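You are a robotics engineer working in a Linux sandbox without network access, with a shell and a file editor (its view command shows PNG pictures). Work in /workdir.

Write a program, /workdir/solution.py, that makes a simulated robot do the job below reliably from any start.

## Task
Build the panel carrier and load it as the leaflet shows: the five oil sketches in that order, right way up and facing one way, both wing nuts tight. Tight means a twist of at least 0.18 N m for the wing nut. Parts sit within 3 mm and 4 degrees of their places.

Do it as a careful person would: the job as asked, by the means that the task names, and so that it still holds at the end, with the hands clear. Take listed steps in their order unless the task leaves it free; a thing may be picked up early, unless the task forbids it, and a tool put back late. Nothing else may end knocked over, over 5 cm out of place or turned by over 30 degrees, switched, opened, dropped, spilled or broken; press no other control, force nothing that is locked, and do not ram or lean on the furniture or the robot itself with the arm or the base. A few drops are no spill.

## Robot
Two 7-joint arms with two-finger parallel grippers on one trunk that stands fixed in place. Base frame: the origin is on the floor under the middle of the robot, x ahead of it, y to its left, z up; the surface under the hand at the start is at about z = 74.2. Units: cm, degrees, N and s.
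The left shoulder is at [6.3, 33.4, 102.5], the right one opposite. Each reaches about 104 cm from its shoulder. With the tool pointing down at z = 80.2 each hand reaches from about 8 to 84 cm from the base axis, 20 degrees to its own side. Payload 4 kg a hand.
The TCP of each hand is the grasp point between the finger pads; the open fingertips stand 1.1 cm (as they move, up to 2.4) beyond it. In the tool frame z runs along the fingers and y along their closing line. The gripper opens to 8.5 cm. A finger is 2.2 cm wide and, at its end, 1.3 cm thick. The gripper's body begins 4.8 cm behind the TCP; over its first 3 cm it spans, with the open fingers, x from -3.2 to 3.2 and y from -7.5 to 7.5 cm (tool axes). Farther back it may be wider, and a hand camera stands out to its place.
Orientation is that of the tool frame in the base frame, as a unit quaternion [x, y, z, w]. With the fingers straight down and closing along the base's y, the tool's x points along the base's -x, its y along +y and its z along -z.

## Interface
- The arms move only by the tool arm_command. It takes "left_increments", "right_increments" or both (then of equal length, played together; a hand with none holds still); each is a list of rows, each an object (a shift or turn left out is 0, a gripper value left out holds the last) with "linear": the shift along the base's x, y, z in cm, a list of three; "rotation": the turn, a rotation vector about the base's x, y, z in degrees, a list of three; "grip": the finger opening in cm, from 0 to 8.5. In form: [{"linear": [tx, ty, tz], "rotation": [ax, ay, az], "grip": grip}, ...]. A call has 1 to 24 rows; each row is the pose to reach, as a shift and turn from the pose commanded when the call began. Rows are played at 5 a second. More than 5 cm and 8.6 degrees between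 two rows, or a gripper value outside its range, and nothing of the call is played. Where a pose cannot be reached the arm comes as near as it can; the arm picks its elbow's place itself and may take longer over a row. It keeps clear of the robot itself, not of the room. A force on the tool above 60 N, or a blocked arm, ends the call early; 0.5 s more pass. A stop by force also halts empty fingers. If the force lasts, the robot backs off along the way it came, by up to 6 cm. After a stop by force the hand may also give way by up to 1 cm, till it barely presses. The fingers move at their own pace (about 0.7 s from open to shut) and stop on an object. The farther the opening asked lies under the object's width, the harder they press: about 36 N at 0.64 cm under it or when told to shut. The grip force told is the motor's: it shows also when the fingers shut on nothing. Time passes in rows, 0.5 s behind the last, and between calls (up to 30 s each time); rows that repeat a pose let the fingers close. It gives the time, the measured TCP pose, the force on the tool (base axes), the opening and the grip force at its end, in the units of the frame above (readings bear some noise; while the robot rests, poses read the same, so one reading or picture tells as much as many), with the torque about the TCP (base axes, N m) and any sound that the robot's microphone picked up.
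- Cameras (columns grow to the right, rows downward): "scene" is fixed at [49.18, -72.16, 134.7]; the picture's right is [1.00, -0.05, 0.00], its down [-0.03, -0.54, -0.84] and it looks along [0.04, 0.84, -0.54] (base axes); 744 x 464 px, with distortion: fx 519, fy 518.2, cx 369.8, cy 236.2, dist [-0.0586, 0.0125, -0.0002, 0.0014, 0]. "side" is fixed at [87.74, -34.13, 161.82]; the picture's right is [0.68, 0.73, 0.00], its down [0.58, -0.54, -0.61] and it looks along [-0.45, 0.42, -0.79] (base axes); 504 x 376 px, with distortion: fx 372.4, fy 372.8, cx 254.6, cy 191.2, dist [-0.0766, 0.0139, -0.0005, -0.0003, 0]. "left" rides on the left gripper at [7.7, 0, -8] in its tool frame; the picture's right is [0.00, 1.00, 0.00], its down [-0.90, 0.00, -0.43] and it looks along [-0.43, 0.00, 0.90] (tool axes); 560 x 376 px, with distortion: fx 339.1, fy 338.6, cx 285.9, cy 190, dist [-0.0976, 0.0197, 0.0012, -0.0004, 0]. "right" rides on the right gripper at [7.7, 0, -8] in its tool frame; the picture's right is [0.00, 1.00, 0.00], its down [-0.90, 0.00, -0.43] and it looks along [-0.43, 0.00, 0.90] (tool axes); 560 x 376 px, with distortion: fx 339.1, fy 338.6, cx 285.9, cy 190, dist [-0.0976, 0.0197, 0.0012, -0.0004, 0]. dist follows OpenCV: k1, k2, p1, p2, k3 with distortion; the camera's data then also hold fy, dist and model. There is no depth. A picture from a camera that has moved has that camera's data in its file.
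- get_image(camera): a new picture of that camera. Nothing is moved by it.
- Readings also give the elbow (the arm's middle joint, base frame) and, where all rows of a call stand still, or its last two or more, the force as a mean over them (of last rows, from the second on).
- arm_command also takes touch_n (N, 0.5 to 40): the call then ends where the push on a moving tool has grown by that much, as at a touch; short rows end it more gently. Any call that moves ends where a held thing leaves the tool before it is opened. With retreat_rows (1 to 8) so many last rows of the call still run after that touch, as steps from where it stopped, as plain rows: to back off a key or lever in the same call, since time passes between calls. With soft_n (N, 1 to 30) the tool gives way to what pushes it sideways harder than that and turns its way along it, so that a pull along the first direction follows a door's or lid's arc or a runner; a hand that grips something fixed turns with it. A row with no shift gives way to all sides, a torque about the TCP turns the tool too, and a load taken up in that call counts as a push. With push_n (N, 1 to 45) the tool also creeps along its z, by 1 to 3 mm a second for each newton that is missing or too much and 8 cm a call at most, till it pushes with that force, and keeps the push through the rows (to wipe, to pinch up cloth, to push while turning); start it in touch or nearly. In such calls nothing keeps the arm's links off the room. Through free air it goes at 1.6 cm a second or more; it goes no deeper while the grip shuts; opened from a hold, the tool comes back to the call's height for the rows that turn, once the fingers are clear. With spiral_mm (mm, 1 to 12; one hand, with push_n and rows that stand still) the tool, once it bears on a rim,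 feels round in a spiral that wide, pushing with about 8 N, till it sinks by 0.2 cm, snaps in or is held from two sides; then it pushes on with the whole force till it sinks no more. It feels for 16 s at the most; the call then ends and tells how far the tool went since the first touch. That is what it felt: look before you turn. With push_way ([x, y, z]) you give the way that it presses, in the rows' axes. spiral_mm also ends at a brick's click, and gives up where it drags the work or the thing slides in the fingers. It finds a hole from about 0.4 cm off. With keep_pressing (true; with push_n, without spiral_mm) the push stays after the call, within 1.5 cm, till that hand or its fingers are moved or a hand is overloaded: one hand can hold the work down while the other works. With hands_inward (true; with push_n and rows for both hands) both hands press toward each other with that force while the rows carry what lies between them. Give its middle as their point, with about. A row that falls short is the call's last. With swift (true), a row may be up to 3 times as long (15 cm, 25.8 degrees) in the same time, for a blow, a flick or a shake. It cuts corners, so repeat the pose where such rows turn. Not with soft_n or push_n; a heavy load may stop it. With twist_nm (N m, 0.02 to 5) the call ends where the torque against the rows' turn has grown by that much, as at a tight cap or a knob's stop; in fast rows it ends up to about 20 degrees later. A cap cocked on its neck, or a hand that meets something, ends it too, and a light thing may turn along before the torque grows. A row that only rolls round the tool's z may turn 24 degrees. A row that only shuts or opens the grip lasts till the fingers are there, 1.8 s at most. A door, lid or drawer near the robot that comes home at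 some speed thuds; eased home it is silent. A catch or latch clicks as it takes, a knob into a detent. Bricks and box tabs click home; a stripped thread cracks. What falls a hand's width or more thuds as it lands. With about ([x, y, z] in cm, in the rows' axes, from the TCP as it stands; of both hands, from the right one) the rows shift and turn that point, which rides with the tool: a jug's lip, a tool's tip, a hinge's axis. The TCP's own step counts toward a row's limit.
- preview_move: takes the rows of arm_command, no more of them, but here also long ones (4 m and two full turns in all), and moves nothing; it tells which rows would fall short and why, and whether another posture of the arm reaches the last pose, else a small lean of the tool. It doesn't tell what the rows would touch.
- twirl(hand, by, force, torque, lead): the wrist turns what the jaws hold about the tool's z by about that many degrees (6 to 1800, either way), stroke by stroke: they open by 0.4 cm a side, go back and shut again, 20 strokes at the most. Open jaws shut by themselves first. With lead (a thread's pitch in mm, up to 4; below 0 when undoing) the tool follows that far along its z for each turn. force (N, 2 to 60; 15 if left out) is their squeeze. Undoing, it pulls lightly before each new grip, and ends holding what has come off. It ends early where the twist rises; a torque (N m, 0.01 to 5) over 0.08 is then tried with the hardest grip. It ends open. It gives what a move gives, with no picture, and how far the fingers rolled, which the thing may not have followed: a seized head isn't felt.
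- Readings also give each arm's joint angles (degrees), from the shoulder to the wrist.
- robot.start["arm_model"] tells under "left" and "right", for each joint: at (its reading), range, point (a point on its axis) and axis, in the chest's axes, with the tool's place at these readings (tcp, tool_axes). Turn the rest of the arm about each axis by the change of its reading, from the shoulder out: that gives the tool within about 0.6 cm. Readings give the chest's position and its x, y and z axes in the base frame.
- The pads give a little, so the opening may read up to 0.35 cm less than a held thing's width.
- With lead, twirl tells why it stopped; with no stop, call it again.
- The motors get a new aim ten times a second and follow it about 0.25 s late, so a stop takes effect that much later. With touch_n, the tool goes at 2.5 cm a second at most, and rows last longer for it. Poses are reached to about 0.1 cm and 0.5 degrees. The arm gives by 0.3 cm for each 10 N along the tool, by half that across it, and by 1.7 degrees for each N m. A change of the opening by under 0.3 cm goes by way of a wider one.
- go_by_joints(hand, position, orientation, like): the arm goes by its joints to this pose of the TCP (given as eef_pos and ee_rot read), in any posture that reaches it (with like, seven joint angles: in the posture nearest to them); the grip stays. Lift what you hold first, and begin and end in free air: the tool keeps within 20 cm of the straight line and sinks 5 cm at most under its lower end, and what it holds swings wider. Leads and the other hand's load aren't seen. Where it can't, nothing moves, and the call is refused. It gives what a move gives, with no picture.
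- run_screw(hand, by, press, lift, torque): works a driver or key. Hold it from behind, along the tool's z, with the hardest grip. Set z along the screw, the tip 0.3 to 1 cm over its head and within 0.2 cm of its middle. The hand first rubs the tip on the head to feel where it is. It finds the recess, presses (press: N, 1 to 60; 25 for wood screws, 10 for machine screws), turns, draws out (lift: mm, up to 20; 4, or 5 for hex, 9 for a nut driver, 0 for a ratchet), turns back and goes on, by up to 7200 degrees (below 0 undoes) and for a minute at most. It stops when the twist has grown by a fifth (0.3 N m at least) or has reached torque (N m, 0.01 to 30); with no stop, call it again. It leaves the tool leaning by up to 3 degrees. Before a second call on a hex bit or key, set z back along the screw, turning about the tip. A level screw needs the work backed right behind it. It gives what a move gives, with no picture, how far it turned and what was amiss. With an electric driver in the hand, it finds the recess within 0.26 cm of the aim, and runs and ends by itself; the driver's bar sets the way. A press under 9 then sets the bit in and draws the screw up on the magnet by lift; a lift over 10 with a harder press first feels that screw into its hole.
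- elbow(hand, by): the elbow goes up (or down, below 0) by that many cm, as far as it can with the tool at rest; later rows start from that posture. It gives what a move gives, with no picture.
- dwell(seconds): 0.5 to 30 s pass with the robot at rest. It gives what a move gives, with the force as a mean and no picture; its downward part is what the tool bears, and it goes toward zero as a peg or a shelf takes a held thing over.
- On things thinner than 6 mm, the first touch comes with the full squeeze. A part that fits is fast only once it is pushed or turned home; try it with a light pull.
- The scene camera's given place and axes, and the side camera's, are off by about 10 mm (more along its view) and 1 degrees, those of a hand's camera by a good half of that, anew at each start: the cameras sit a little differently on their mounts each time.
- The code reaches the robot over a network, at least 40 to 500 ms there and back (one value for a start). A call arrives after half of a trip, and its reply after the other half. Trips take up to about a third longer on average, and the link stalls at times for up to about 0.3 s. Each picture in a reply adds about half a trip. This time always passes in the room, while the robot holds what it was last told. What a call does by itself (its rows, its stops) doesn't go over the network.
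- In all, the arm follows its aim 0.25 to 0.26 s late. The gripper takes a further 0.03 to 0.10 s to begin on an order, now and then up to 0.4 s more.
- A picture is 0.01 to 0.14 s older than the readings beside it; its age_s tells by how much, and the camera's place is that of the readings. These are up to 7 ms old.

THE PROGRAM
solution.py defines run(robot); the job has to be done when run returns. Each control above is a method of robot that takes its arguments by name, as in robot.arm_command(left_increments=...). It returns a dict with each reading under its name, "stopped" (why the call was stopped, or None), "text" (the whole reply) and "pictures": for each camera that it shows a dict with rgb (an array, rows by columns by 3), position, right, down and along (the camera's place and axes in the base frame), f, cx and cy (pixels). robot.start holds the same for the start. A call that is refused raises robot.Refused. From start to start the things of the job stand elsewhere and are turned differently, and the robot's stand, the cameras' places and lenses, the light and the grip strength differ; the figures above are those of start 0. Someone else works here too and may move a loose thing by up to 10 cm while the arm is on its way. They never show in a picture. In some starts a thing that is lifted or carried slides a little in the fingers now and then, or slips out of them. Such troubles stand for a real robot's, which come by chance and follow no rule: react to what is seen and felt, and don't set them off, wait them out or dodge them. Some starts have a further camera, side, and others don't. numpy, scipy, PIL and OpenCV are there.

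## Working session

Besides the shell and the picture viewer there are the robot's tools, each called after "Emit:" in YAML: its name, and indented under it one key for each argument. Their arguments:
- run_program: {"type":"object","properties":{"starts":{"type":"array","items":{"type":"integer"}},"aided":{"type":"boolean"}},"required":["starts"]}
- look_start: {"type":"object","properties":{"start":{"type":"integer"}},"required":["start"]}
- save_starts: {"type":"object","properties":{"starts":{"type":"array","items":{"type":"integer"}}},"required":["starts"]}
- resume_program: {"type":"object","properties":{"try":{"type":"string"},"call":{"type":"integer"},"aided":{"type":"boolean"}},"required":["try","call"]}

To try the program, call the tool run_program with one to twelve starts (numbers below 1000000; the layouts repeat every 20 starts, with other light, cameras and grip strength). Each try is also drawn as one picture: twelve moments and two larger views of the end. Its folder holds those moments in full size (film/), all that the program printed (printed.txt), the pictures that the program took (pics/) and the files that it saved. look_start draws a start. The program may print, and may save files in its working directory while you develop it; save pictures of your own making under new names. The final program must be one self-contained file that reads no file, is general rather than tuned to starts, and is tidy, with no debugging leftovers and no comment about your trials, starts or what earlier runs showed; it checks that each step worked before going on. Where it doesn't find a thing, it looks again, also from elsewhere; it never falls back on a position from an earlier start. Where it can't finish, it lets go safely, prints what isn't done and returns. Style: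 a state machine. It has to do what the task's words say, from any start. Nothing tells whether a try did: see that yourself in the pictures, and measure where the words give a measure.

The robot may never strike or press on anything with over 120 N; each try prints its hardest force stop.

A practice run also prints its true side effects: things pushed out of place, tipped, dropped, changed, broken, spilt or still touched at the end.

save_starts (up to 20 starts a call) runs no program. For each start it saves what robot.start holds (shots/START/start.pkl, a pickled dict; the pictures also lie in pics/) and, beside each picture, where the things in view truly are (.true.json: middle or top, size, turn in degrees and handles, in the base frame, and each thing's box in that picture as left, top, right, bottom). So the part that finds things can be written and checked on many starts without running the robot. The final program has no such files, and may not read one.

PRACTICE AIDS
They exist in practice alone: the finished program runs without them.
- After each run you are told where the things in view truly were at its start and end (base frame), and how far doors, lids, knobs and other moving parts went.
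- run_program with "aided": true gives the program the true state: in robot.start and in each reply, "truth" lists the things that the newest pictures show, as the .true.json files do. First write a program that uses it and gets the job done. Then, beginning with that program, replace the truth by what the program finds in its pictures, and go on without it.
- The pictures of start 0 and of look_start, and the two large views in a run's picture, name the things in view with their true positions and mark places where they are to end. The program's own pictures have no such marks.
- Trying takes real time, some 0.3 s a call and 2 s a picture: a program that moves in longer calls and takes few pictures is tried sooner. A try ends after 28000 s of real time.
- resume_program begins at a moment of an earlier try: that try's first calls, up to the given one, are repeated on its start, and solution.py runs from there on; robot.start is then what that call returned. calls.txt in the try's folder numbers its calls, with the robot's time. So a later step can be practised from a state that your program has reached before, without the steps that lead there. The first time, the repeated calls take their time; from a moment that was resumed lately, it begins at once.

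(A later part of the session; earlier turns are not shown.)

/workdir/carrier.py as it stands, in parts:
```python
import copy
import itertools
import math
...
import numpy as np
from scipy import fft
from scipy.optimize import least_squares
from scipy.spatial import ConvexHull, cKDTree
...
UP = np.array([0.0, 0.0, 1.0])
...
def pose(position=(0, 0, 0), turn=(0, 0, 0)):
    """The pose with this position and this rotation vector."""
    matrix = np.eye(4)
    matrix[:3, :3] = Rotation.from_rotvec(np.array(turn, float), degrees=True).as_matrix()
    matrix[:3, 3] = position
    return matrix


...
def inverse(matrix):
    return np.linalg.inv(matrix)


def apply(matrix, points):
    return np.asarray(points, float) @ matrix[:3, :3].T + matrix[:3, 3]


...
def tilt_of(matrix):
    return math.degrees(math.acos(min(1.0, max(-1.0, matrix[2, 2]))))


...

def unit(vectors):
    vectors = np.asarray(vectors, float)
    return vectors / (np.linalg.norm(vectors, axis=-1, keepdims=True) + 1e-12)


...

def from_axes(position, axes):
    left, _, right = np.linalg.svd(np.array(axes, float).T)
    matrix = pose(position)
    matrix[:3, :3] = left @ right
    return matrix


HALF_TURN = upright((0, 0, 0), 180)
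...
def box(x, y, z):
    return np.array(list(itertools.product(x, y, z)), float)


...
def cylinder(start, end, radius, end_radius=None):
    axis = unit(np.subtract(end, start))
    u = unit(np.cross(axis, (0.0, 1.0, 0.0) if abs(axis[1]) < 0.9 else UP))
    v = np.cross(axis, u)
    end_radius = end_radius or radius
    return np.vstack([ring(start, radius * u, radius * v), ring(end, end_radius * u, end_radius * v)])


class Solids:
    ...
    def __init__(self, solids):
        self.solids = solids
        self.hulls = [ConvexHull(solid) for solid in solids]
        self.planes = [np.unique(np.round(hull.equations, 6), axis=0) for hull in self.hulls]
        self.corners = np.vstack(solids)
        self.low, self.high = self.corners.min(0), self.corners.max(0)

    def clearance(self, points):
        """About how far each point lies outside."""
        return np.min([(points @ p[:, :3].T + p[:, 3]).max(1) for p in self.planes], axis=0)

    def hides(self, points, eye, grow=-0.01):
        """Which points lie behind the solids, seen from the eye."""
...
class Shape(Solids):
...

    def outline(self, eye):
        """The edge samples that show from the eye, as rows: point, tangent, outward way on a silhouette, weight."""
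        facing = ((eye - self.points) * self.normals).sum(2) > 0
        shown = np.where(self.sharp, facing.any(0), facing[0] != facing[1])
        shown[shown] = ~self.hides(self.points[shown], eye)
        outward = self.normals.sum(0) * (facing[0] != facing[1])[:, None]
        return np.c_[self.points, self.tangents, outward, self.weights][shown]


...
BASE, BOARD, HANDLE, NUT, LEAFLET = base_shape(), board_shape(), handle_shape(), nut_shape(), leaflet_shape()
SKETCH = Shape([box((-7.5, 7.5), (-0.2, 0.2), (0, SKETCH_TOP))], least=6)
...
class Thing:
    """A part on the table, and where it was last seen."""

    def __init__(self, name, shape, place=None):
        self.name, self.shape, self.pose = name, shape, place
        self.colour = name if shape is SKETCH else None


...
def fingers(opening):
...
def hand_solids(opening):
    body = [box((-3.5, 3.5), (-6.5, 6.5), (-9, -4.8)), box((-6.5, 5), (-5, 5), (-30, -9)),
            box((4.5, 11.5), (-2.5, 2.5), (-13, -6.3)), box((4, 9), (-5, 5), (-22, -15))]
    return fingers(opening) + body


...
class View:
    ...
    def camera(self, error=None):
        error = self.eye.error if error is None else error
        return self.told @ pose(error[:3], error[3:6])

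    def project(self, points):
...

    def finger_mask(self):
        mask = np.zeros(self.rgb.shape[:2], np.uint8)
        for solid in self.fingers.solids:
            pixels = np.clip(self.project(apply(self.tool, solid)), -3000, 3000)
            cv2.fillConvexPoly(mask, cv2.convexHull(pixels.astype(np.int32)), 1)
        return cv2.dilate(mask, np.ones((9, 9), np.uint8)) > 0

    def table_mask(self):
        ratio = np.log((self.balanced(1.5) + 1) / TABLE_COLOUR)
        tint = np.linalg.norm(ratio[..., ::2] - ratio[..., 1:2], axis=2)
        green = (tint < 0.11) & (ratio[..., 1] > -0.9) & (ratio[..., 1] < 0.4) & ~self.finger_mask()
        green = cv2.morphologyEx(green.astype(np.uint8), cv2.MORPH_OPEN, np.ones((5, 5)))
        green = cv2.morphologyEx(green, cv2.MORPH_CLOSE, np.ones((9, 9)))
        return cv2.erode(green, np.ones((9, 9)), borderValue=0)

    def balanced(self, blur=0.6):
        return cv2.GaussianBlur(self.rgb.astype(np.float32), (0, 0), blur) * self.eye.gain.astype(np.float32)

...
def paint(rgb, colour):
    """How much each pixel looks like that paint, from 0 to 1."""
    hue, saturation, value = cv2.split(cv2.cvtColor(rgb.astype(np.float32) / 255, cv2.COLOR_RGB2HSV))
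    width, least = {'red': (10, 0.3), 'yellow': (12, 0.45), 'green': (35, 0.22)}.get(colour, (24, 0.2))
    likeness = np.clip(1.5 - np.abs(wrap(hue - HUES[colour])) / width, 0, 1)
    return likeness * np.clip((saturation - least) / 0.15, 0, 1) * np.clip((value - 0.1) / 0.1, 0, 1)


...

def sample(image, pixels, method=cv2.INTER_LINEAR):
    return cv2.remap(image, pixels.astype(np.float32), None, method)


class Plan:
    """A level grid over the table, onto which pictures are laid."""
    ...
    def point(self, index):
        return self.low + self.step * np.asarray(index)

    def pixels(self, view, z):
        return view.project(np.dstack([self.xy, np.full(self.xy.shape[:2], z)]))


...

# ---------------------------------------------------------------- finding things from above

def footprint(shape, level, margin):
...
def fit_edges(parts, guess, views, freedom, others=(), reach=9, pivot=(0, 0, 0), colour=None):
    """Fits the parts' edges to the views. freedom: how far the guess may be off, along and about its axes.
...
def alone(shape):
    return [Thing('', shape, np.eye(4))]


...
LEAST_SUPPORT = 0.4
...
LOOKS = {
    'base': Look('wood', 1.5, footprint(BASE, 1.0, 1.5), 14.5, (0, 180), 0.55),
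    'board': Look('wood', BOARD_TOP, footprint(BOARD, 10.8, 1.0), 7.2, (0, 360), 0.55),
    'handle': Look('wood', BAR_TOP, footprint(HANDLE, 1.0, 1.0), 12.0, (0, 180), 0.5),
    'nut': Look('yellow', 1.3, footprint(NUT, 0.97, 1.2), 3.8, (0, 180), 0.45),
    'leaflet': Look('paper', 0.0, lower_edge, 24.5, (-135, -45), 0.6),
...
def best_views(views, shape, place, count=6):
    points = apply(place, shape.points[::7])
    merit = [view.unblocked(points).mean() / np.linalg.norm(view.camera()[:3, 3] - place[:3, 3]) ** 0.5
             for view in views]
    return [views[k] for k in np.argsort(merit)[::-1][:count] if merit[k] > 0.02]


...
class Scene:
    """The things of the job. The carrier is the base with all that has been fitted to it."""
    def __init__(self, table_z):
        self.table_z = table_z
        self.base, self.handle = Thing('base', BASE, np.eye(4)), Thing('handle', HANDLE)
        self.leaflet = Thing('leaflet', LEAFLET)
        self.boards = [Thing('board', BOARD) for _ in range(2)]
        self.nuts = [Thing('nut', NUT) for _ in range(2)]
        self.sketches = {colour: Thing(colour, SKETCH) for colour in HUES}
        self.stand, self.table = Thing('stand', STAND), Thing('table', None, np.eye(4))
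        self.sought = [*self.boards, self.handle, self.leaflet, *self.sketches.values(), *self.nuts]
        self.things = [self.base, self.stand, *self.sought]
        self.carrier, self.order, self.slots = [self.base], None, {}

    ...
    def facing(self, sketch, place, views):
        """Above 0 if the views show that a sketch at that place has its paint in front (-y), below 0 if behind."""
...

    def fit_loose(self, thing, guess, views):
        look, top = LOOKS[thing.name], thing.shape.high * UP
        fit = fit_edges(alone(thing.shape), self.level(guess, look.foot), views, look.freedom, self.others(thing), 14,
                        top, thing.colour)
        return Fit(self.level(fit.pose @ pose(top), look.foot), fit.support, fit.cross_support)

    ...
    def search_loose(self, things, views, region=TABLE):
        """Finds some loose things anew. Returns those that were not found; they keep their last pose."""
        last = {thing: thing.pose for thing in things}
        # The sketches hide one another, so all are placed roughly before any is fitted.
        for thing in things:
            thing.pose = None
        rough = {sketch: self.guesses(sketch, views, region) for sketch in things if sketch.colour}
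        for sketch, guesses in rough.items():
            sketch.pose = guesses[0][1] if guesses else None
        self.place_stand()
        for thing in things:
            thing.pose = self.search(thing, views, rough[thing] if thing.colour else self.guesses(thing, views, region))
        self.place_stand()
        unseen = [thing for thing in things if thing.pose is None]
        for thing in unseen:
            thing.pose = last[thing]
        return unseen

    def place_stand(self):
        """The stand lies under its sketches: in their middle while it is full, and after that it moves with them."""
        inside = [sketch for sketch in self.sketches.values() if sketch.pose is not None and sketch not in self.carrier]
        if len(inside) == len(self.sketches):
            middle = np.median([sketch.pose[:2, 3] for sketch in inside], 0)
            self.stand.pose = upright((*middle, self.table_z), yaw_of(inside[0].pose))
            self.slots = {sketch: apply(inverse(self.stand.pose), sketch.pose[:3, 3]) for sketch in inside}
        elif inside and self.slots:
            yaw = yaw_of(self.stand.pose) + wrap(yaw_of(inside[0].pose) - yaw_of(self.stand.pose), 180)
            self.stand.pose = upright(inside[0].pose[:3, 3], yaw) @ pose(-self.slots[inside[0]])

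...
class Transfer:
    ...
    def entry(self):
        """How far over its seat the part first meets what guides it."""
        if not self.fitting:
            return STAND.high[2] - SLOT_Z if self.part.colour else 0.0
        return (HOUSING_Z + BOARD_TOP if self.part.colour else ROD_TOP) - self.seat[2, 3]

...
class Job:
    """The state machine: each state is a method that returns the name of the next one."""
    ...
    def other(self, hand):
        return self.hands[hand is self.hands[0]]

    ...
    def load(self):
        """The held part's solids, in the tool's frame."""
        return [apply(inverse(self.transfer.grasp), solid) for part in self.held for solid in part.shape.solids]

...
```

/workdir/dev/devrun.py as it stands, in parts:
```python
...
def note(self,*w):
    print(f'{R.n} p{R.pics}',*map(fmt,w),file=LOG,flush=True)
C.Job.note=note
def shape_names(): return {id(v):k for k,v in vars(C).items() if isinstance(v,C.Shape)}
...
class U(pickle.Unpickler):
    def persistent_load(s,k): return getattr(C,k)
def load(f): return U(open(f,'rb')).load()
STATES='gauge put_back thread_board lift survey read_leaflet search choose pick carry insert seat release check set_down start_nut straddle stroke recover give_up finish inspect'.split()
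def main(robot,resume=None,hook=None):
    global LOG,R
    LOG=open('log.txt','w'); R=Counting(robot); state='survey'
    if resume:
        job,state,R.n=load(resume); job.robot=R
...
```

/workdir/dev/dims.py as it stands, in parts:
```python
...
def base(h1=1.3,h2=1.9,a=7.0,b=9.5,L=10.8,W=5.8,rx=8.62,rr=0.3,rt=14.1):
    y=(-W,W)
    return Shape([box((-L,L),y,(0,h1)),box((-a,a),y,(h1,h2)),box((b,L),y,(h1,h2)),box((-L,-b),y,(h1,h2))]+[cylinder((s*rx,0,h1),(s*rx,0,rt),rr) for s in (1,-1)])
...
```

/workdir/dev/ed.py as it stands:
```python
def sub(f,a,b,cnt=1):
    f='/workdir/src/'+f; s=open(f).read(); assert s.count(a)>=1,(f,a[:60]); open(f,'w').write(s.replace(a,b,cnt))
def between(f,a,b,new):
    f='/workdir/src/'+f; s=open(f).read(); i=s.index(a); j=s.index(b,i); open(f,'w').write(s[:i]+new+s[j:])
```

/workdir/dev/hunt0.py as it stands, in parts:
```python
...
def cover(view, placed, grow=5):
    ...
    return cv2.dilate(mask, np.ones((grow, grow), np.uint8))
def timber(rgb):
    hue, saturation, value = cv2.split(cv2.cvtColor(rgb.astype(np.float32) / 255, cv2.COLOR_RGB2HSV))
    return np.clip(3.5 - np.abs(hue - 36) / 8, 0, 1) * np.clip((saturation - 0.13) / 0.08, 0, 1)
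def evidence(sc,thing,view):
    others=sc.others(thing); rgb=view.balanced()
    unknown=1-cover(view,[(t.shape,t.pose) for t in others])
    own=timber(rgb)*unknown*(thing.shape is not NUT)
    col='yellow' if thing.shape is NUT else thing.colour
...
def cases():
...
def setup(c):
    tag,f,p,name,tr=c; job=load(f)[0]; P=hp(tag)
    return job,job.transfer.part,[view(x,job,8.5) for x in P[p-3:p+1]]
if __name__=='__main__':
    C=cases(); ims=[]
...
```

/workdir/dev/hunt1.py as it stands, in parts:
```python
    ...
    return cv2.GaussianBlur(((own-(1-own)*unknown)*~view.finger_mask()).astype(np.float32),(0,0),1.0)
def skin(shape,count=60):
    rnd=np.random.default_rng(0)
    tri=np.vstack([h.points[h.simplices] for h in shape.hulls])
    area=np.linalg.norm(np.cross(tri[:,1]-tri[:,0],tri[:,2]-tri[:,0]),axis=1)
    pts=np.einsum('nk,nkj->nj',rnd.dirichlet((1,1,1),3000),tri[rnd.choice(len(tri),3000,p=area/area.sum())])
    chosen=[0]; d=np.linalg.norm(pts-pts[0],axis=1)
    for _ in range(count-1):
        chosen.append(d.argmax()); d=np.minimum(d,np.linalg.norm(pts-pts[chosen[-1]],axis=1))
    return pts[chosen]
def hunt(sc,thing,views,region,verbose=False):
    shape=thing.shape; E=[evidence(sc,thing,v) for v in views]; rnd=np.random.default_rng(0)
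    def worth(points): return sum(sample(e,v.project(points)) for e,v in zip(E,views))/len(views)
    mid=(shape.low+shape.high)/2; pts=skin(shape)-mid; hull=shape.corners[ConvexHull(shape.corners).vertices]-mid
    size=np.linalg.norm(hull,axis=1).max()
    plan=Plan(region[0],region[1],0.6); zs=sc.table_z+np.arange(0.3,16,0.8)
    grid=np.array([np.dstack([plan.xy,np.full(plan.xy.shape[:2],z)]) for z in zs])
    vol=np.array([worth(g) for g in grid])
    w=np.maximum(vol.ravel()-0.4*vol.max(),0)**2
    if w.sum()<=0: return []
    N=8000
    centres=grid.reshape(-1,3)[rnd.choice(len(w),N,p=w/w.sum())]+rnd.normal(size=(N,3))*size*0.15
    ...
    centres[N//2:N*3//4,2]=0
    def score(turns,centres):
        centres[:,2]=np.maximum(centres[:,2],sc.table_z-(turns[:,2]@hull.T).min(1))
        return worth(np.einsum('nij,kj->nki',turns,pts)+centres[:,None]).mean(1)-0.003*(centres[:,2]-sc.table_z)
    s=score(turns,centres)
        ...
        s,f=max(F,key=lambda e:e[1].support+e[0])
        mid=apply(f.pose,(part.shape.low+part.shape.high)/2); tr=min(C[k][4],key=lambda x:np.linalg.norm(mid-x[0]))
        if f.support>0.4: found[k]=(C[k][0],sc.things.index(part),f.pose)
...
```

View /workdir/view/a.png

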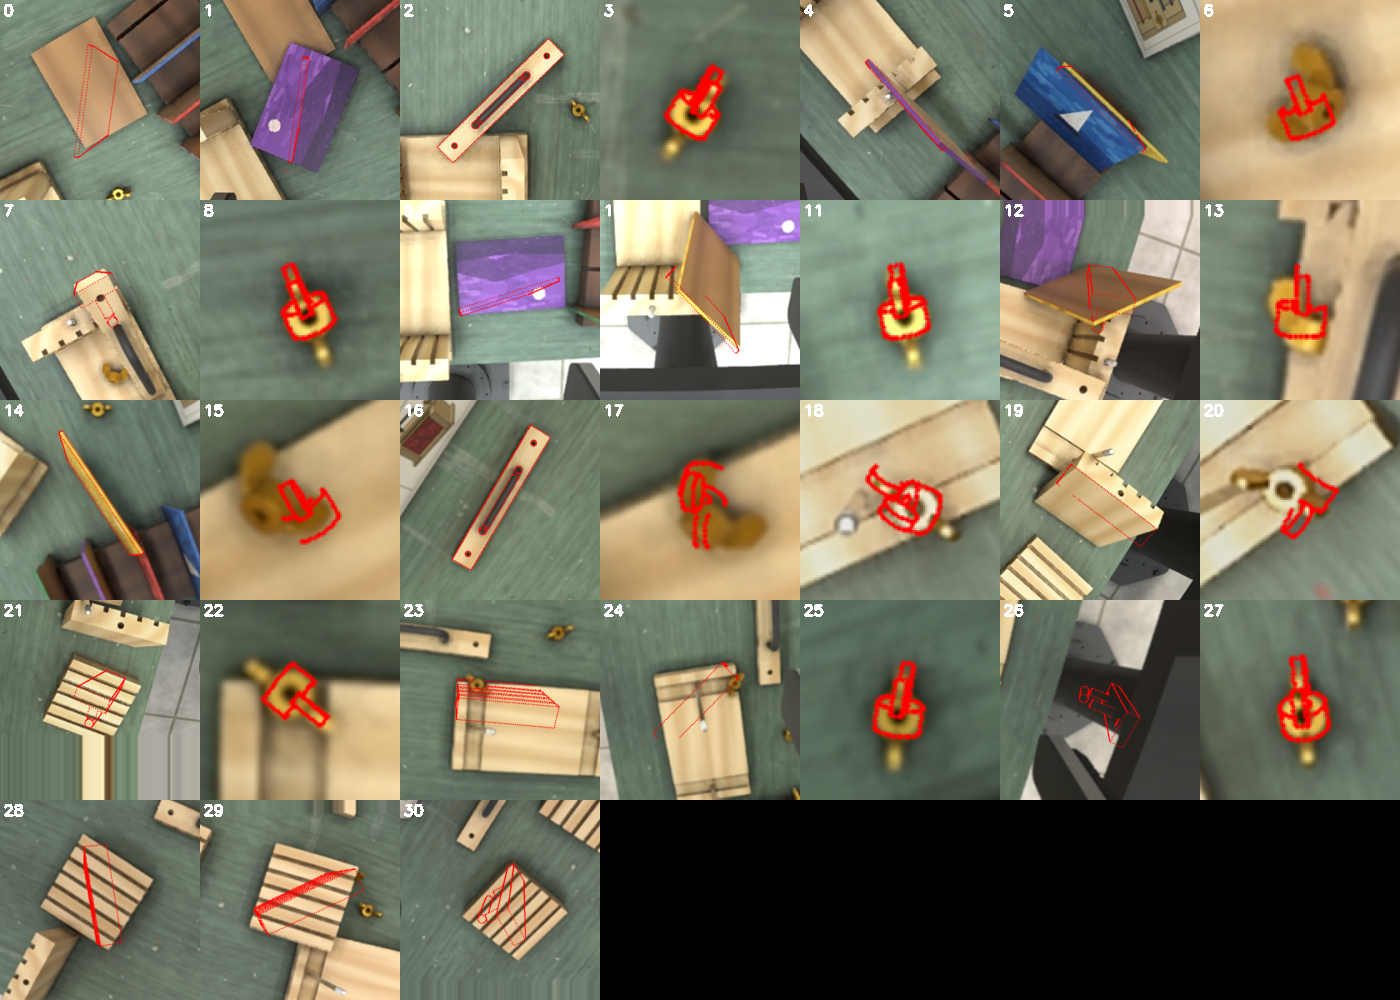

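```bash
cd /workdir/dev; python - <<'E'
s=open('hunt1.py').read()
a=s.index('def skin'); b=s.index('def hunt')
s=s[:a]+'''def skin(shape,count=70):
    rnd=np.random.default_rng(0)
    tri=np.vstack([h.points[h.simplices] for h in shape.hulls]); nor=np.vstack([h.equations[:,:3] for h in shape.hulls])
    area=np.linalg.norm(np.cross(tri[:,1]-tri[:,0],tri[:,2]-tri[:,0]),axis=1)
    k=rnd.choice(len(tri),4000,p=area/area.sum())
    pts=np.einsum('nk,nkj->nj',rnd.dirichlet((1,1,1),4000),tri[k]); nor=nor[k]
    keep=shape.clearance(pts+0.6*nor)>0; pts,nor=pts[keep],nor[keep]
    F=np.c_[pts,nor*0.1*np.ptp(pts,axis=0).max()]
    from scipy.cluster.vq import kmeans2
    _,lab=kmeans2(F,count,minit='++',seed=0)
    P=np.array([pts[lab==j].mean(0) for j in range(count)]); Nn=np.array([nor[lab==j].sum(0) for j in range(count)])/len(pts)
    return P,Nn
'''+s[b:]
s=s.replace("pts=skin(shape)-mid;","pts,nor=skin(shape); pts=pts-mid;")
s=s.replace("""        return worth(np.einsum('nij,kj->nki',turns,pts)+centres[:,None]).mean(1)-0.003*(centres[:,2]-sc.table_z)""",
"""        points=np.einsum('nij,kj->nki',turns,pts)+centres[:,None]; total=0
        for e,v,ref in zip(E,views,refs):
            way=v.camera()[:3,3]-centres; d=np.linalg.norm(way,axis=1,keepdims=True)
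            weight=np.abs(np.einsum('nij,ni->nj',turns,way/d)@nor.T)*(ref/d)**2
            total=total+(weight*sample(e,v.project(points))).sum(1)
        return 2*total/len(views)-0.003*(centres[:,2]-sc.table_z)""")
s=s.replace("    def score(turns","    refs=[v.camera()[2,3]-sc.table_z for v in views]\n    def score(turns")
s=s.replace("mid=apply(f.pose,(part.shape.low+part.shape.high)/2);","mid=apply(f.pose,(part.shape.low+part.shape.high)/2+(0.1*UP if part.shape is HANDLE else 0));")
open('hunt1.py','w').write(s)
E
python hunt1.py
```

```text
0 yellow n=5 s=0.81/0.81 sup=1.00 err=[-0.02  0.02 -0.03] tilt 90 vs 90 t=3.6+1.2
1 purple n=5 s=1.93/1.94 sup=0.66 err=[-0.04 -0.08  0.  ] tilt 85 vs 95 t=3.2+0.9
2 handle n=14 s=1.28/1.30 sup=0.50 err=[ 0.33 -0.16  1.68] tilt 12 vs 8 t=3.1+1.4
3 nut n=17 s=0.75/0.75 sup=0.82 err=[-0.09  0.02  0.19] tilt 20 vs 0 t=3.1+1.2
4 purple n=19 s=0.10/0.11 sup=0.33 err=[ -3.29  10.41 -10.46] tilt 136 vs 53 t=3.2+0.7
5 blue n=6 s=1.71/1.72 sup=0.72 err=[0.07 0.02 0.  ] tilt 37 vs 34 t=2.9+1.1
6 nut n=16 s=1.15/1.15 sup=0.58 err=[-0.1  -0.07  0.2 ] tilt 119 vs 118 t=2.6+1.0
7 handle n=14 s=0.62/0.62 sup=0.23 err=[-0.34  5.08  9.45] tilt 54 vs 43 t=2.8+1.3
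8 nut n=11 s=0.65/0.66 sup=0.86 err=[-0.17 -0.09 -0.32] tilt 22 vs 0 t=2.3+0.8
9 purple n=6 s=1.57/1.57 sup=0.50 err=[0.27 1.02 1.53] tilt 90 vs 90 t=2.4+0.8
10 yellow n=20 s=0.51/0.52 sup=0.24 err=[-0.58  4.26  1.22] tilt 60 vs 102 t=2.6+1.0
11 nut n=19 s=0.97/0.97 sup=0.02 err=[-11.92   1.87  15.68] tilt 39 vs 0 t=2.9+1.0
12 handle n=18 s=1.20/1.20 sup=0.17 err=[-5.43 -6.75  2.6 ] tilt 23 vs 0 t=2.5+1.3
13 nut n=20 s=1.41/1.41 sup=0.22 err=[-3.97 -6.74 15.79] tilt 74 vs 90 t=3.5+0.8
14 yellow n=11 s=0.38/0.39 sup=0.80 err=[ 0.06 -0.01 -0.03] tilt 167 vs 13 t=2.9+0.9
15 nut n=13 s=1.19/1.20 sup=0.50 err=[0.02 0.05 0.31] tilt 121 vs 119 t=2.4+0.8
16 handle n=16 s=1.55/1.58 sup=0.54 err=[0.41 0.28 0.03] tilt 17 vs 0 t=2.8+1.4
17 nut n=19 s=0.91/0.92 sup=0.34 err=[-1.7   3.05 14.24] tilt 96 vs 119 t=2.5+0.8
18 nut n=17 s=0.14/0.14 sup=0.66 err=[-0.73  0.46 -1.88] tilt 134 vs 0 t=2.4+0.7
19 board n=11 s=1.05/1.05 sup=0.95 err=[0.1  0.05 0.12] tilt 90 vs 90 t=2.6+5.8
20 nut n=17 s=0.06/0.06 sup=0.75 err=[ 0.69 -0.06 -1.34] tilt 134 vs 0 t=2.4+0.7
21 handle n=18 s=1.41/1.43 sup=0.20 err=[-9.81  9.03 13.8 ] tilt 50 vs 136 t=2.7+1.2
22 nut n=13 s=0.98/0.99 sup=0.62 err=[-0.09 -0.11  1.24] tilt 32 vs 0 t=2.3+0.9
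23 board n=18 s=0.01/0.02 sup=0.49 err=[  5.02 -30.22  -1.93] tilt 94 vs 0 t=2.1+4.4
24 board n=19 s=0.02/0.02 sup=0.38 err=[15.53 -9.11 80.51] tilt 21 vs 90 t=2.3+4.2
25 nut n=13 s=0.77/0.77 sup=0.80 err=[-0.04  0.11 -0.01] tilt 21 vs 0 t=2.2+0.7
26 handle n=17 s=0.80/0.80 sup=0.34 err=[ 0.29  3.31 10.37] tilt 46 vs 0 t=2.1+1.1
27 nut n=10 s=0.71/0.71 sup=0.77 err=[ 0.14  0.04 -0.06] tilt 20 vs 0 t=2.3+0.8
28 board n=5 s=1.66/1.68 sup=0.93 err=[0.14 0.06 0.05] tilt 89 vs 90 t=2.1+4.8
29 board n=12 s=1.49/1.52 sup=0.93 err=[ 0.06 -0.01  0.24] tilt 81 vs 81 t=2.4+5.1
30 handle n=12 s=1.47/1.47 sup=0.51 err=[0.45 0.47 0.77] tilt 16 vs 0 t=2.8+1.2
```

View /workdir/view/a.png

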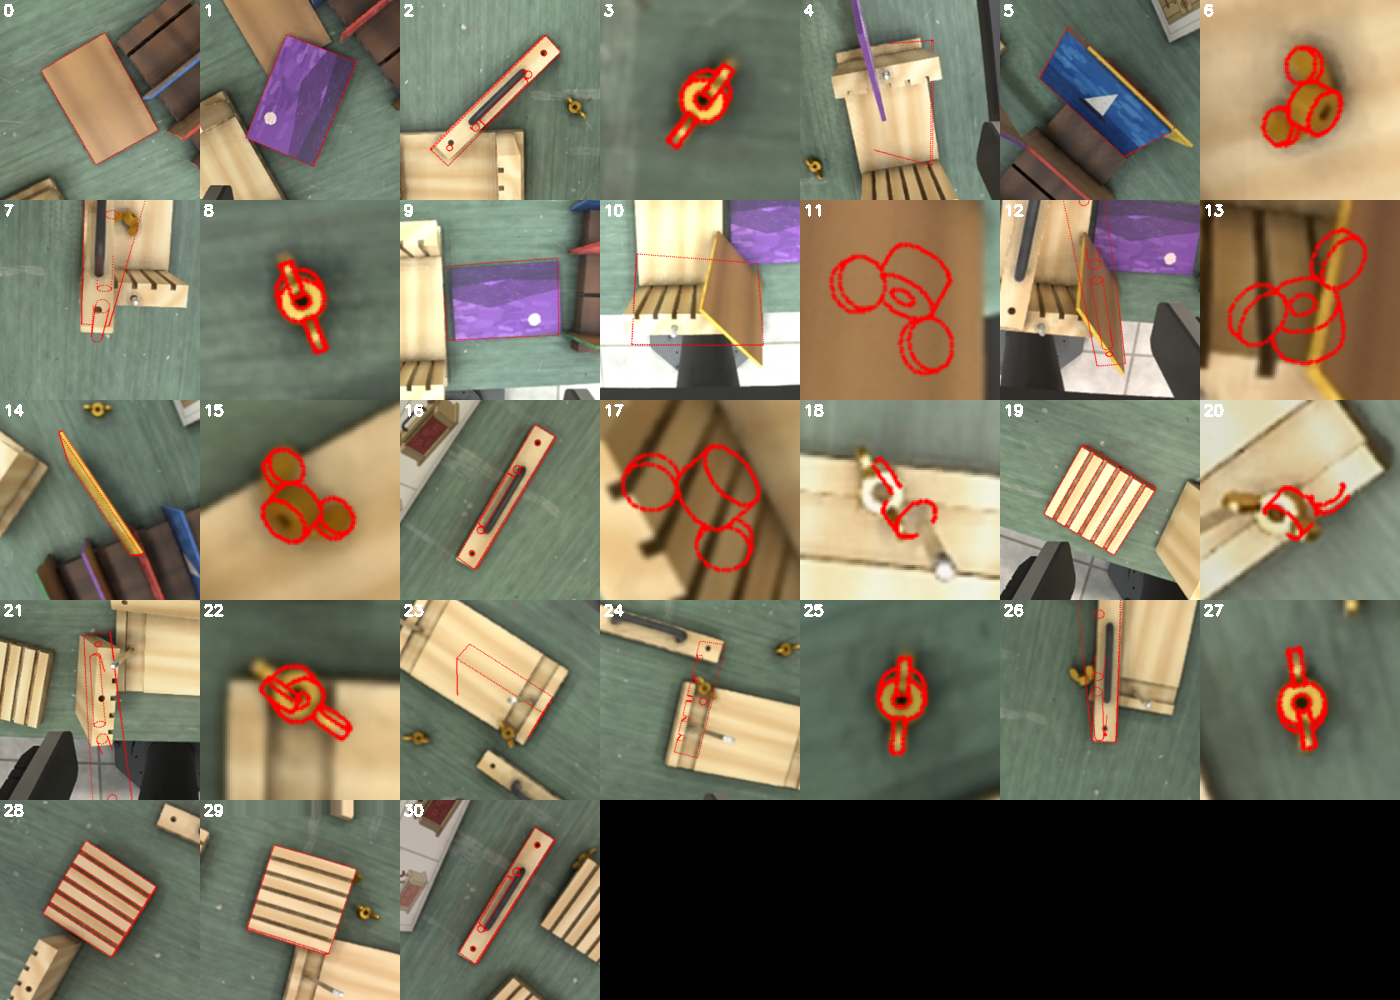

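```bash
cd /workdir/dev; python - <<'E'
from ed import *
sub('a_geometry.py','import copy\nimport itertools','import functools\nimport itertools')
sub('a_geometry.py','from scipy import fft\n','from scipy import fft, ndimage\nfrom scipy.cluster.vq import kmeans2\n')
sub('a_geometry.py','''def unit(vectors):''','''def angle_between(a, b):
    return math.degrees(math.atan2(np.linalg.norm(np.cross(a, b)), np.dot(a, b)))


def unit(vectors):''')
sub('a_geometry.py','''def from_axes(''','''def turned(place, point, turn):
    """The pose turned by a rotation vector about a point."""
    return pose(point, turn) @ pose(np.negative(point)) @ place


def from_axes(''')
sub('a_geometry.py','''        self.low, self.high = self.corners.min(0), self.corners.max(0)
''','''        self.low, self.high = self.corners.min(0), self.corners.max(0)
        self.middle = (self.low + self.high) / 2
        self.radius = float(np.linalg.norm(self.corners - self.middle, axis=1).max())

    def at(self, place):
        return [apply(place, solid) for solid in self.solids]
''')
sub('a_geometry.py','''    def outline(self, eye):''','''    @functools.cached_property
    def patches(self):
        """Some patches of the open surface: their middles, and their normals scaled by their share of it."""
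        random = np.random.default_rng(0)
        triangles = np.vstack([hull.points[hull.simplices] for hull in self.hulls])
        areas = np.linalg.norm(np.cross(triangles[:, 1] - triangles[:, 0], triangles[:, 2] - triangles[:, 0]), axis=1)
        drawn = random.choice(len(triangles), 4000, p=areas / areas.sum())
        points = np.einsum('nk,nkj->nj', random.dirichlet((1, 1, 1), len(drawn)), triangles[drawn])
        normals = np.vstack([hull.equations[:, :3] for hull in self.hulls])[drawn]
        free = self.clearance(points + 0.6 * normals) > 0
        points, normals = points[free], normals[free]
        labels = kmeans2(np.c_[points, 0.2 * self.radius * normals], 70, minit='++', seed=0)[1]
        groups = [labels == label for label in np.unique(labels)]
        return np.array([points[g].mean(0) for g in groups]), np.array([normals[g].sum(0) / len(points) for g in groups])

    def outline(self, eye):''')
s=open('/workdir/src/a_geometry.py').read()
s+='''

def relief(solids, xy, grow):
    """The lowest and the highest point over each level point of some convex solids, widened by a length."""
    low, high = np.full(xy.shape[:-1], np.inf), np.full(xy.shape[:-1], -np.inf)
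    for solid in solids:
        planes = ConvexHull(solid).equations
        near = ((xy > solid[:, :2].min(0) - grow) & (xy < solid[:, :2].max(0) + grow)).all(-1)
        slope = np.where(np.abs(planes[:, 2]) < 1e-6, 1e-6, planes[:, 2])
        z = (grow * np.hypot(planes[:, 0], planes[:, 1]) - xy[near] @ planes[:, :2].T - planes[:, 3]) / slope
        enter = np.where(slope < 0, z, solid[:, 2].min()).max(1)
        leave = np.where(slope > 0, z, solid[:, 2].max()).min(1)
        low[near] = np.minimum(low[near], np.where(enter < leave, enter, np.inf))
        high[near] = np.maximum(high[near], np.where(enter < leave, leave, -np.inf))
    return low, high
'''
open('/workdir/src/a_geometry.py','w').write(s)

sub('b_parts.py','''    """A part on the table, and where it was last seen."""
''','''    """A part on the table, and where it was last seen. It is astray unless it stands on the table or in the stand."""
''')
sub('b_parts.py','''        self.name, self.shape, self.pose = name, shape, place
        self.colour = name if shape is SKETCH else None
''','''        self.name, self.shape, self.pose, self.astray = name, shape, place, False
        self.colour = name if shape is SKETCH else None

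    @property
    def middle(self):
        return apply(self.pose, self.shape.middle)
''')
between('b_parts.py','''    body = [box((-3.5''','''    return fingers(opening) + body''','''    body = [box((-3.3, 3.3), (-6.5, 6.5), (-9, -4.8)), cylinder((0, 0, -9), (0, 0, -36), 4.8)[::2],
            box((-5.5, 0), (-2.5, 2.5), (-13, -8.7)), box((4.5, 11), (-2.5, 2.5), (-13, -6.3)),
            box((3, 8), (-5, 5), (-22, -14.5))]
''')

between('c_vision.py','''    def finger_mask(self):''','''    def table_mask(self):''','''    def cover(self, solids, grow=5):
        """Which pixels some solids cover, with a rim."""
        mask = np.zeros(self.rgb.shape[:2], np.uint8)
        for solid in solids:
            pixels = np.clip(self.project(solid), -3000, 3000)
            cv2.fillConvexPoly(mask, cv2.convexHull(pixels.astype(np.int32)), 1)
        return cv2.dilate(mask, np.ones((grow, grow), np.uint8)) > 0

    def finger_mask(self):
        return self.cover(self.fingers.at(self.tool), 9)

''')
sub('c_vision.py','''def sample(image''','''def timber(rgb):
    """How much each pixel has the warm colour of wood, hardboard or brass, lit or shaded, from 0 to 1."""
    hue, saturation, _ = cv2.split(cv2.cvtColor(rgb.astype(np.float32) / 255, cv2.COLOR_RGB2HSV))
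    return np.clip(3.5 - np.abs(hue - 36) / 8, 0, 1) * np.clip((saturation - 0.13) / 0.08, 0, 1)


def sample(image''')
sub('c_vision.py','''    def pixels(self, view, z):
        return view.project(np.dstack([self.xy, np.full(self.xy.shape[:2], z)]))
''','''    def index(self, points):
        cells = np.rint((np.asarray(points)[..., :2] - self.low) / self.step).astype(int)
        return tuple(np.moveaxis(np.clip(cells, 0, np.array(self.xy.shape[:2]) - 1), -1, 0))

    def points(self, z):
        return np.dstack([self.xy, np.full(self.xy.shape[:2], z)])

    def pixels(self, view, z):
        return view.project(self.points(z))
''')
sub('c_vision.py','''# ---------------------------------------------------------------- finding things from above
''','''def table_outline(views, table_z):
    """The corners of as much of the table as the views show."""
    plan = Plan((10, -75), (105, 75), 1.0)
    seen = sum(sample(view.table_mask(), plan.pixels(view, table_z), cv2.INTER_NEAREST) for view in views) > 1
    labels, _ = ndimage.label(ndimage.binary_dilation(seen, iterations=2))
    points = plan.points(table_z)[seen & (labels == np.bincount(labels[seen]).argmax())]
    return points[ConvexHull(points[:, :2]).vertices]


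# ---------------------------------------------------------------- finding things from above
''')
open('/workdir/src/e_stray.py','w').write('''

# ---------------------------------------------------------------- things that have fallen

class Terrain:
    """The height of all things but some, on a level grid."""

    def __init__(self, scene, *left_out):
        self.plan = Plan(scene.outline[:, :2].min(0) - 15, scene.outline[:, :2].max(0) + 15, 0.7)
        solids = [solid for thing in scene.others(*left_out) for solid in thing.shape.at(thing.pose)]
        self.tops = np.maximum(relief(solids, self.plan.xy, 0.4)[1], scene.table_z - 5)
        table = relief([np.vstack([scene.outline, scene.outline - UP])], self.plan.xy, 0)[1]
        self.inset = ndimage.distance_transform_edt(np.isfinite(table)) * self.plan.step

    def blocked(self, solids, origin):
        """For each cell, whether the solids would meet anything if they were shifted level from the origin to there."""
        solids = [solid - np.multiply(origin, (1, 1, 0)) for solid in solids]
        reach = self.plan.step * math.ceil(np.abs(np.vstack(solids)[:, :2]).max() / self.plan.step + 1)
        low = relief(solids, Plan((-reach, -reach), (reach + 0.1, reach + 0.1), self.plan.step).xy, 0.4)[0][::-1, ::-1]
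        near = low < self.tops.max() + 1
        return ndimage.grey_dilation(self.tops, footprint=near, structure=-np.where(near, low, 0), mode='nearest') > -0.3

    def depth(self, blocked):
        """How far each cell lies inside a blocked area."""
        return ndimage.distance_transform_edt(blocked) * self.plan.step


class Clues:
    """Where some views show a missing thing's stuff that no other thing accounts for (1), and where they lack it (-1)."""

    def __init__(self, scene, thing, views):
        self.shape, self.views, self.table_z = thing.shape, views, scene.table_z
        self.images = [self._image(scene, thing, view) for view in views]
        terrain = Terrain(scene, thing)
        self.plan, self.ground = terrain.plan, np.maximum(ndimage.grey_dilation(terrain.tops, 3), scene.table_z)

    @staticmethod
    def _image(scene, thing, view):
        def clear_of(things):
            return ~view.cover([solid for other in things for solid in other.shape.at(other.pose)])

        rgb, others = view.balanced(), scene.others(thing)
        open_table, colour = clear_of(others), 'yellow' if thing.shape is NUT else thing.colour
        stuff = timber(rgb) * open_table
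        if colour:
            alike = [other for other in others
                     if other is scene.leaflet or colour == ('yellow' if other.shape is NUT else other.colour)]
            stuff = np.maximum(0.7 * stuff, paint(rgb, colour) * clear_of(alike))
        if thing.shape is HANDLE:
            dark = np.clip((85 - rgb.max(2)) / 15, 0, 1) * np.clip((18 - np.ptp(rgb, axis=2)) / 6, 0, 1)
            stuff = np.maximum(stuff, dark * view.cover([scene.outline]))
        worth = (stuff - (1 - stuff) * open_table) * ~view.finger_mask()
        return cv2.GaussianBlur(worth.astype(np.float32), (0, 0), 1.0)

    def merit(self, turns, middles):
        """How much of the clues the shape covers in each of many poses, less a toll for hanging in the air."""
        patches, normals = self.shape.patches
        points = np.einsum('nij,kj->nki', turns, patches - self.shape.middle) + middles[:, None]
        total = 0
        for image, view in zip(self.images, self.views):
            way = view.camera()[:3, 3] - middles
            span = np.linalg.norm(way, axis=1, keepdims=True)
            sizes = np.abs(np.einsum('nij,ni->nj', turns, way / span) @ normals.T) * (35 / span) ** 2
            total = total + (sizes * sample(image, view.project(points))).sum(1)
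        gap = (points[..., 2] - self.ground[self.plan.index(points)]).min(1)
        return 2 * total / len(self.views) - 0.1 * np.maximum(gap - 0.1 * self.shape.radius, 0)

    def merit_of(self, place):
        return float(self.merit(place[None, :3, :3], apply(place, [self.shape.middle]))[0])

    def likely_poses(self, region, count=8000):
        """The distinct poses in a region that cover the clues best: many are drawn, and the good ones improved."""
        shape, random = self.shape, np.random.default_rng(0)
        plan = Plan(*region, 0.6)
        grid = np.array([plan.points(self.table_z + height) for height in np.arange(0.3, 17, 0.8)])
        worth = np.array([sum(sample(image, view.project(layer)) for image, view in zip(self.images, self.views))
                          for layer in grid]).ravel()
        odds = np.maximum(worth - 0.4 * worth.max(), 0).astype(float) ** 2
        if worth.max() < 0.5:
            return []
        middles = grid.reshape(-1, 3)[random.choice(len(odds), count, p=odds / odds.sum())]
        middles += 0.15 * shape.radius * random.normal(size=middles.shape)
        middles[:count // 4, 2] = self.table_z
        square = Rotation.create_group('O')[random.integers(24, size=count // 2)]
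        level = Rotation.from_rotvec(random.uniform(0, 2 * np.pi, (count // 2, 1)) * UP) * square
        turns = np.vstack([level.as_matrix(), Rotation.random(count // 2, random_state=0).as_matrix()])

        def merit_over_table():
            middles[:, 2] = np.maximum(middles[:, 2], self.table_z - (turns[:, 2] @ (shape.corners - shape.middle).T).min(1))
            return self.merit(turns, middles)

        merits = merit_over_table()
        for kept, scale in zip((160, 100, 80, 50, 40, 40, 25, 20, 20, 20), np.geomspace(0.3, 0.015, 10)):
            each = 4000 // kept
            parents = np.repeat(np.argsort(-merits)[:kept], each)
            noise = scale * random.normal(size=(len(parents), 6)) * (random.random((len(parents), 6)) < 0.6)
            noise[::each] = 0
            turns = Rotation.from_rotvec(noise[:, :3]).as_matrix() @ turns[parents]
            middles = middles[parents] + 0.7 * shape.radius * noise[:, 3:]
            merits = merit_over_table()
            best = merits.reshape(kept, each).argmax(1) + each * np.arange(kept)
            turns, middles, merits = turns[best], middles[best], merits[best]
        found = []
        for k in np.argsort(-merits):
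            place = from_axes(middles[k], turns[k].T) @ pose(-shape.middle)
            points = apply(place, shape.patches[0])
            if all(shape.clearance(apply(inverse(other), points)).max() > 0.06 * shape.radius for other in found):
                found.append(place)
        return found


def look_alikes(shape, place):
    """The poses that give nearly the same outline: a board is almost square, and its grooves hardly show."""
    if shape is not BOARD:
        return [place]
    return [place @ turned(turned(np.eye(4), shape.middle, (0, quarter, 0)), shape.middle, (0, 0, half))
            for quarter in (0, 90) for half in (0, 180)]


def right_way_up(shape, place):
    """Either end of a board may be its top."""
    return place @ turned(np.eye(4), shape.middle, (0, 180, 0)) if shape is BOARD and place[2, 2] < 0 else place
''')
sub('e_scene.py','''        self.table_z = table_z
        self.base''','''        self.table_z, self.outline = table_z, None
        self.base''')
sub('e_scene.py','''    def fit_loose(self, thing, guess, views):
        look, top = LOOKS[thing.name], thing.shape.high * UP
''','''    def fit_stray(self, thing, guess, views):
        shape = thing.shape
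        freedom = [0.2 + shape.radius / 20] * 3 + [3 + 25 / shape.radius] * 3
        return fit_edges(alone(shape), guess, views, freedom, self.others(thing), pivot=shape.middle)

    def fit_loose(self, thing, guess, views):
        look, top = LOOKS[thing.name], thing.shape.high * UP
''')
sub('e_scene.py','''    def place_stand(self):''','''    def hunt(self, thing, views, region, standing=None):
        """Finds a thing however it lies; standing: a place where it seems to stand. Returns whether it was found."""
        clues, shape, foot = Clues(self, thing, views), thing.shape, LOOKS[thing.name].foot
        fits = [self.fit_stray(thing, guess, best_views(views, shape, place))
                for place in clues.likely_poses(region)[:4] for guess in look_alikes(shape, place)]
        places = [right_way_up(shape, fit.pose) for fit in fits if not thing.colour]
        places = [place for place in places if tilt_of(place) < 30 and abs(place[2, 3] - self.table_z) < 1.5][:2]
        stands = [self.fit_loose(thing, place, best_views(views, shape, place))
                  for place in places + ([] if standing is None else [standing])]
        fits = [fit for fit in fits + stands if fit.support > LEAST_SUPPORT]
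        merits = [clues.merit_of(fit.pose) for fit in fits]
        self.note('hunt', thing.name, *[(round(m, 2), round(f.support, 2), f in stands, tilt_of(f.pose)) for m, f in zip(merits, fits)])
        if not fits or (standing is None and max(merits) < 0.15):
            return False
        best = max(zip(fits, merits), key=lambda entry: entry[0].support + entry[1] / max(0.3, *merits)
                   + 0.25 * (entry[0] in stands))[0]
        thing.pose, thing.astray = right_way_up(shape, best.pose), best not in stands
        if thing.colour and self.facing(thing, thing.pose, views) < 0:
            thing.pose = thing.pose @ HALF_TURN
        return True

    def place_stand(self):''')
sub('e_scene.py','''        inside = [sketch for sketch in self.sketches.values() if sketch.pose is not None and sketch not in self.carrier]''',
'''        inside = [sketch for sketch in self.others(*self.carrier) if sketch.colour and not sketch.astray]''')
sub('e_scene.py','''            thing.pose = None
''','''            thing.pose, thing.astray = None, False
''')
sub('e_scene.py','''        last = {thing: thing.pose for thing in things}''','''        last = {thing: (thing.pose, thing.astray) for thing in things}''')
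sub('e_scene.py','''            thing.pose = last[thing]''','''            thing.pose, thing.astray = last[thing]''')
s=open('/workdir/dev/devrun.py').read()
s=s.replace("C.Job.note=note","C.Job.note=note; C.Scene.note=lambda s,*w: note(s,*w) if LOG else None")
s=s.replace("def load(f): return U(open(f,'rb')).load()","""def load(f):
    r=U(open(f,'rb')).load(); sc=r[0].scene
    for t in sc.things+[sc.table]: t.__dict__.setdefault('astray',False)
    if getattr(sc,'outline',None) is None:
        x=min(sc.base.pose[0,3]-9,30); sc.outline=np.array([(x,-55,sc.table_z),(85,-55,sc.table_z),(85,55,sc.table_z),(x,55,sc.table_z)],float)
    return r""")
open('/workdir/dev/devrun.py','w').write(s)
E
grep -n "copy\." ../src/*.py | head; sh build.sh; cat > hunt2.py <<'E'
from hunt0 import *
import carrier
if __name__=='__main__':
    C=cases(); ims=[]; found={}
    for k in list(map(int,sys.argv[1:])) or range(len(C)):
        job,part,V=setup(C[k]); sc=job.scene; c=part.pose[:2,3]; t=time.time()
        for n,(tag,idx,P) in found.items():
            if tag==C[k][0] and sc.things[idx].pose is None: sc.things[idx].pose=P
        ok=sc.hunt(part,V,(c-22,c+22))
        if not ok: print(k,'none'); continue
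        mid=part.middle; tr=min(C[k][4],key=lambda x:np.linalg.norm(mid-x[0]))
        found[k]=(C[k][0],sc.things.index(part),part.pose)
        print(k,part.name,f'astray={part.astray} err={mid-tr[0]} tilt {tilt_of(part.pose):.0f} vs {tr[2]} t={time.time()-t:.1f}',flush=True)
E
python hunt2.py
```

```text
0 yellow astray=True err=[-0.02  0.02 -0.02] tilt 90 vs 90 t=7.9
1 purple astray=True err=[-0.04 -0.08 -0.02] tilt 95 vs 95 t=6.3
2 handle astray=True err=[0.78 0.62 4.12] tilt 25 vs 8 t=9.1
3 nut astray=False err=[-0.02 -0.01 -0.  ] tilt 0 vs 0 t=7.6
4 none
5 blue astray=True err=[0.07 0.02 0.01] tilt 143 vs 34 t=6.8
6 nut astray=True err=[-0.13 -0.09  0.07] tilt 105 vs 118 t=6.1
7 none
8 nut astray=False err=[-0.11 -0.07 -0.07] tilt 0 vs 0 t=6.6
9 purple astray=True err=[ 0.06  0.01 -0.01] tilt 91 vs 90 t=6.5
10 none
11 nut astray=False err=[-0.02 -0.05 -0.01] tilt 0 vs 0 t=8.2
12 none
13 none
14 yellow astray=True err=[ 0.06 -0.02 -0.01] tilt 13 vs 13 t=7.1
15 nut astray=True err=[0.05 0.03 0.09] tilt 120 vs 119 t=6.2
16 handle astray=False err=[ 0.01 -0.05 -0.18] tilt 0 vs 0 t=9.5
17 nut astray=True err=[-2.8   4.96  9.74] tilt 71 vs 119 t=7.6
18 none
19 board astray=True err=[0.09 0.05 0.12] tilt 90 vs 90 t=14.0
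20 nut astray=True err=[0.24 0.04 0.65] tilt 19 vs 0 t=6.5
21 none
22 nut astray=True err=[ 0.05 -0.15 -0.41] tilt 123 vs 0 t=6.4
23 none
24 none
25 nut astray=False err=[0.01 0.08 0.01] tilt 0 vs 0 t=4.8
26 handle astray=True err=[-0.01  0.37  0.46] tilt 7 vs 0 t=5.1
27 nut astray=False err=[ 0.13 -0.04  0.04] tilt 0 vs 0 t=4.5
28 board astray=True err=[0.03 0.15 0.35] tilt 88 vs 90 t=7.4
29 board astray=True err=[ 0.08 -0.01  0.18] tilt 81 vs 81 t=9.0
30 handle astray=False err=[ 0.05  0.08 -0.09] tilt 0 vs 0 t=6.6
```

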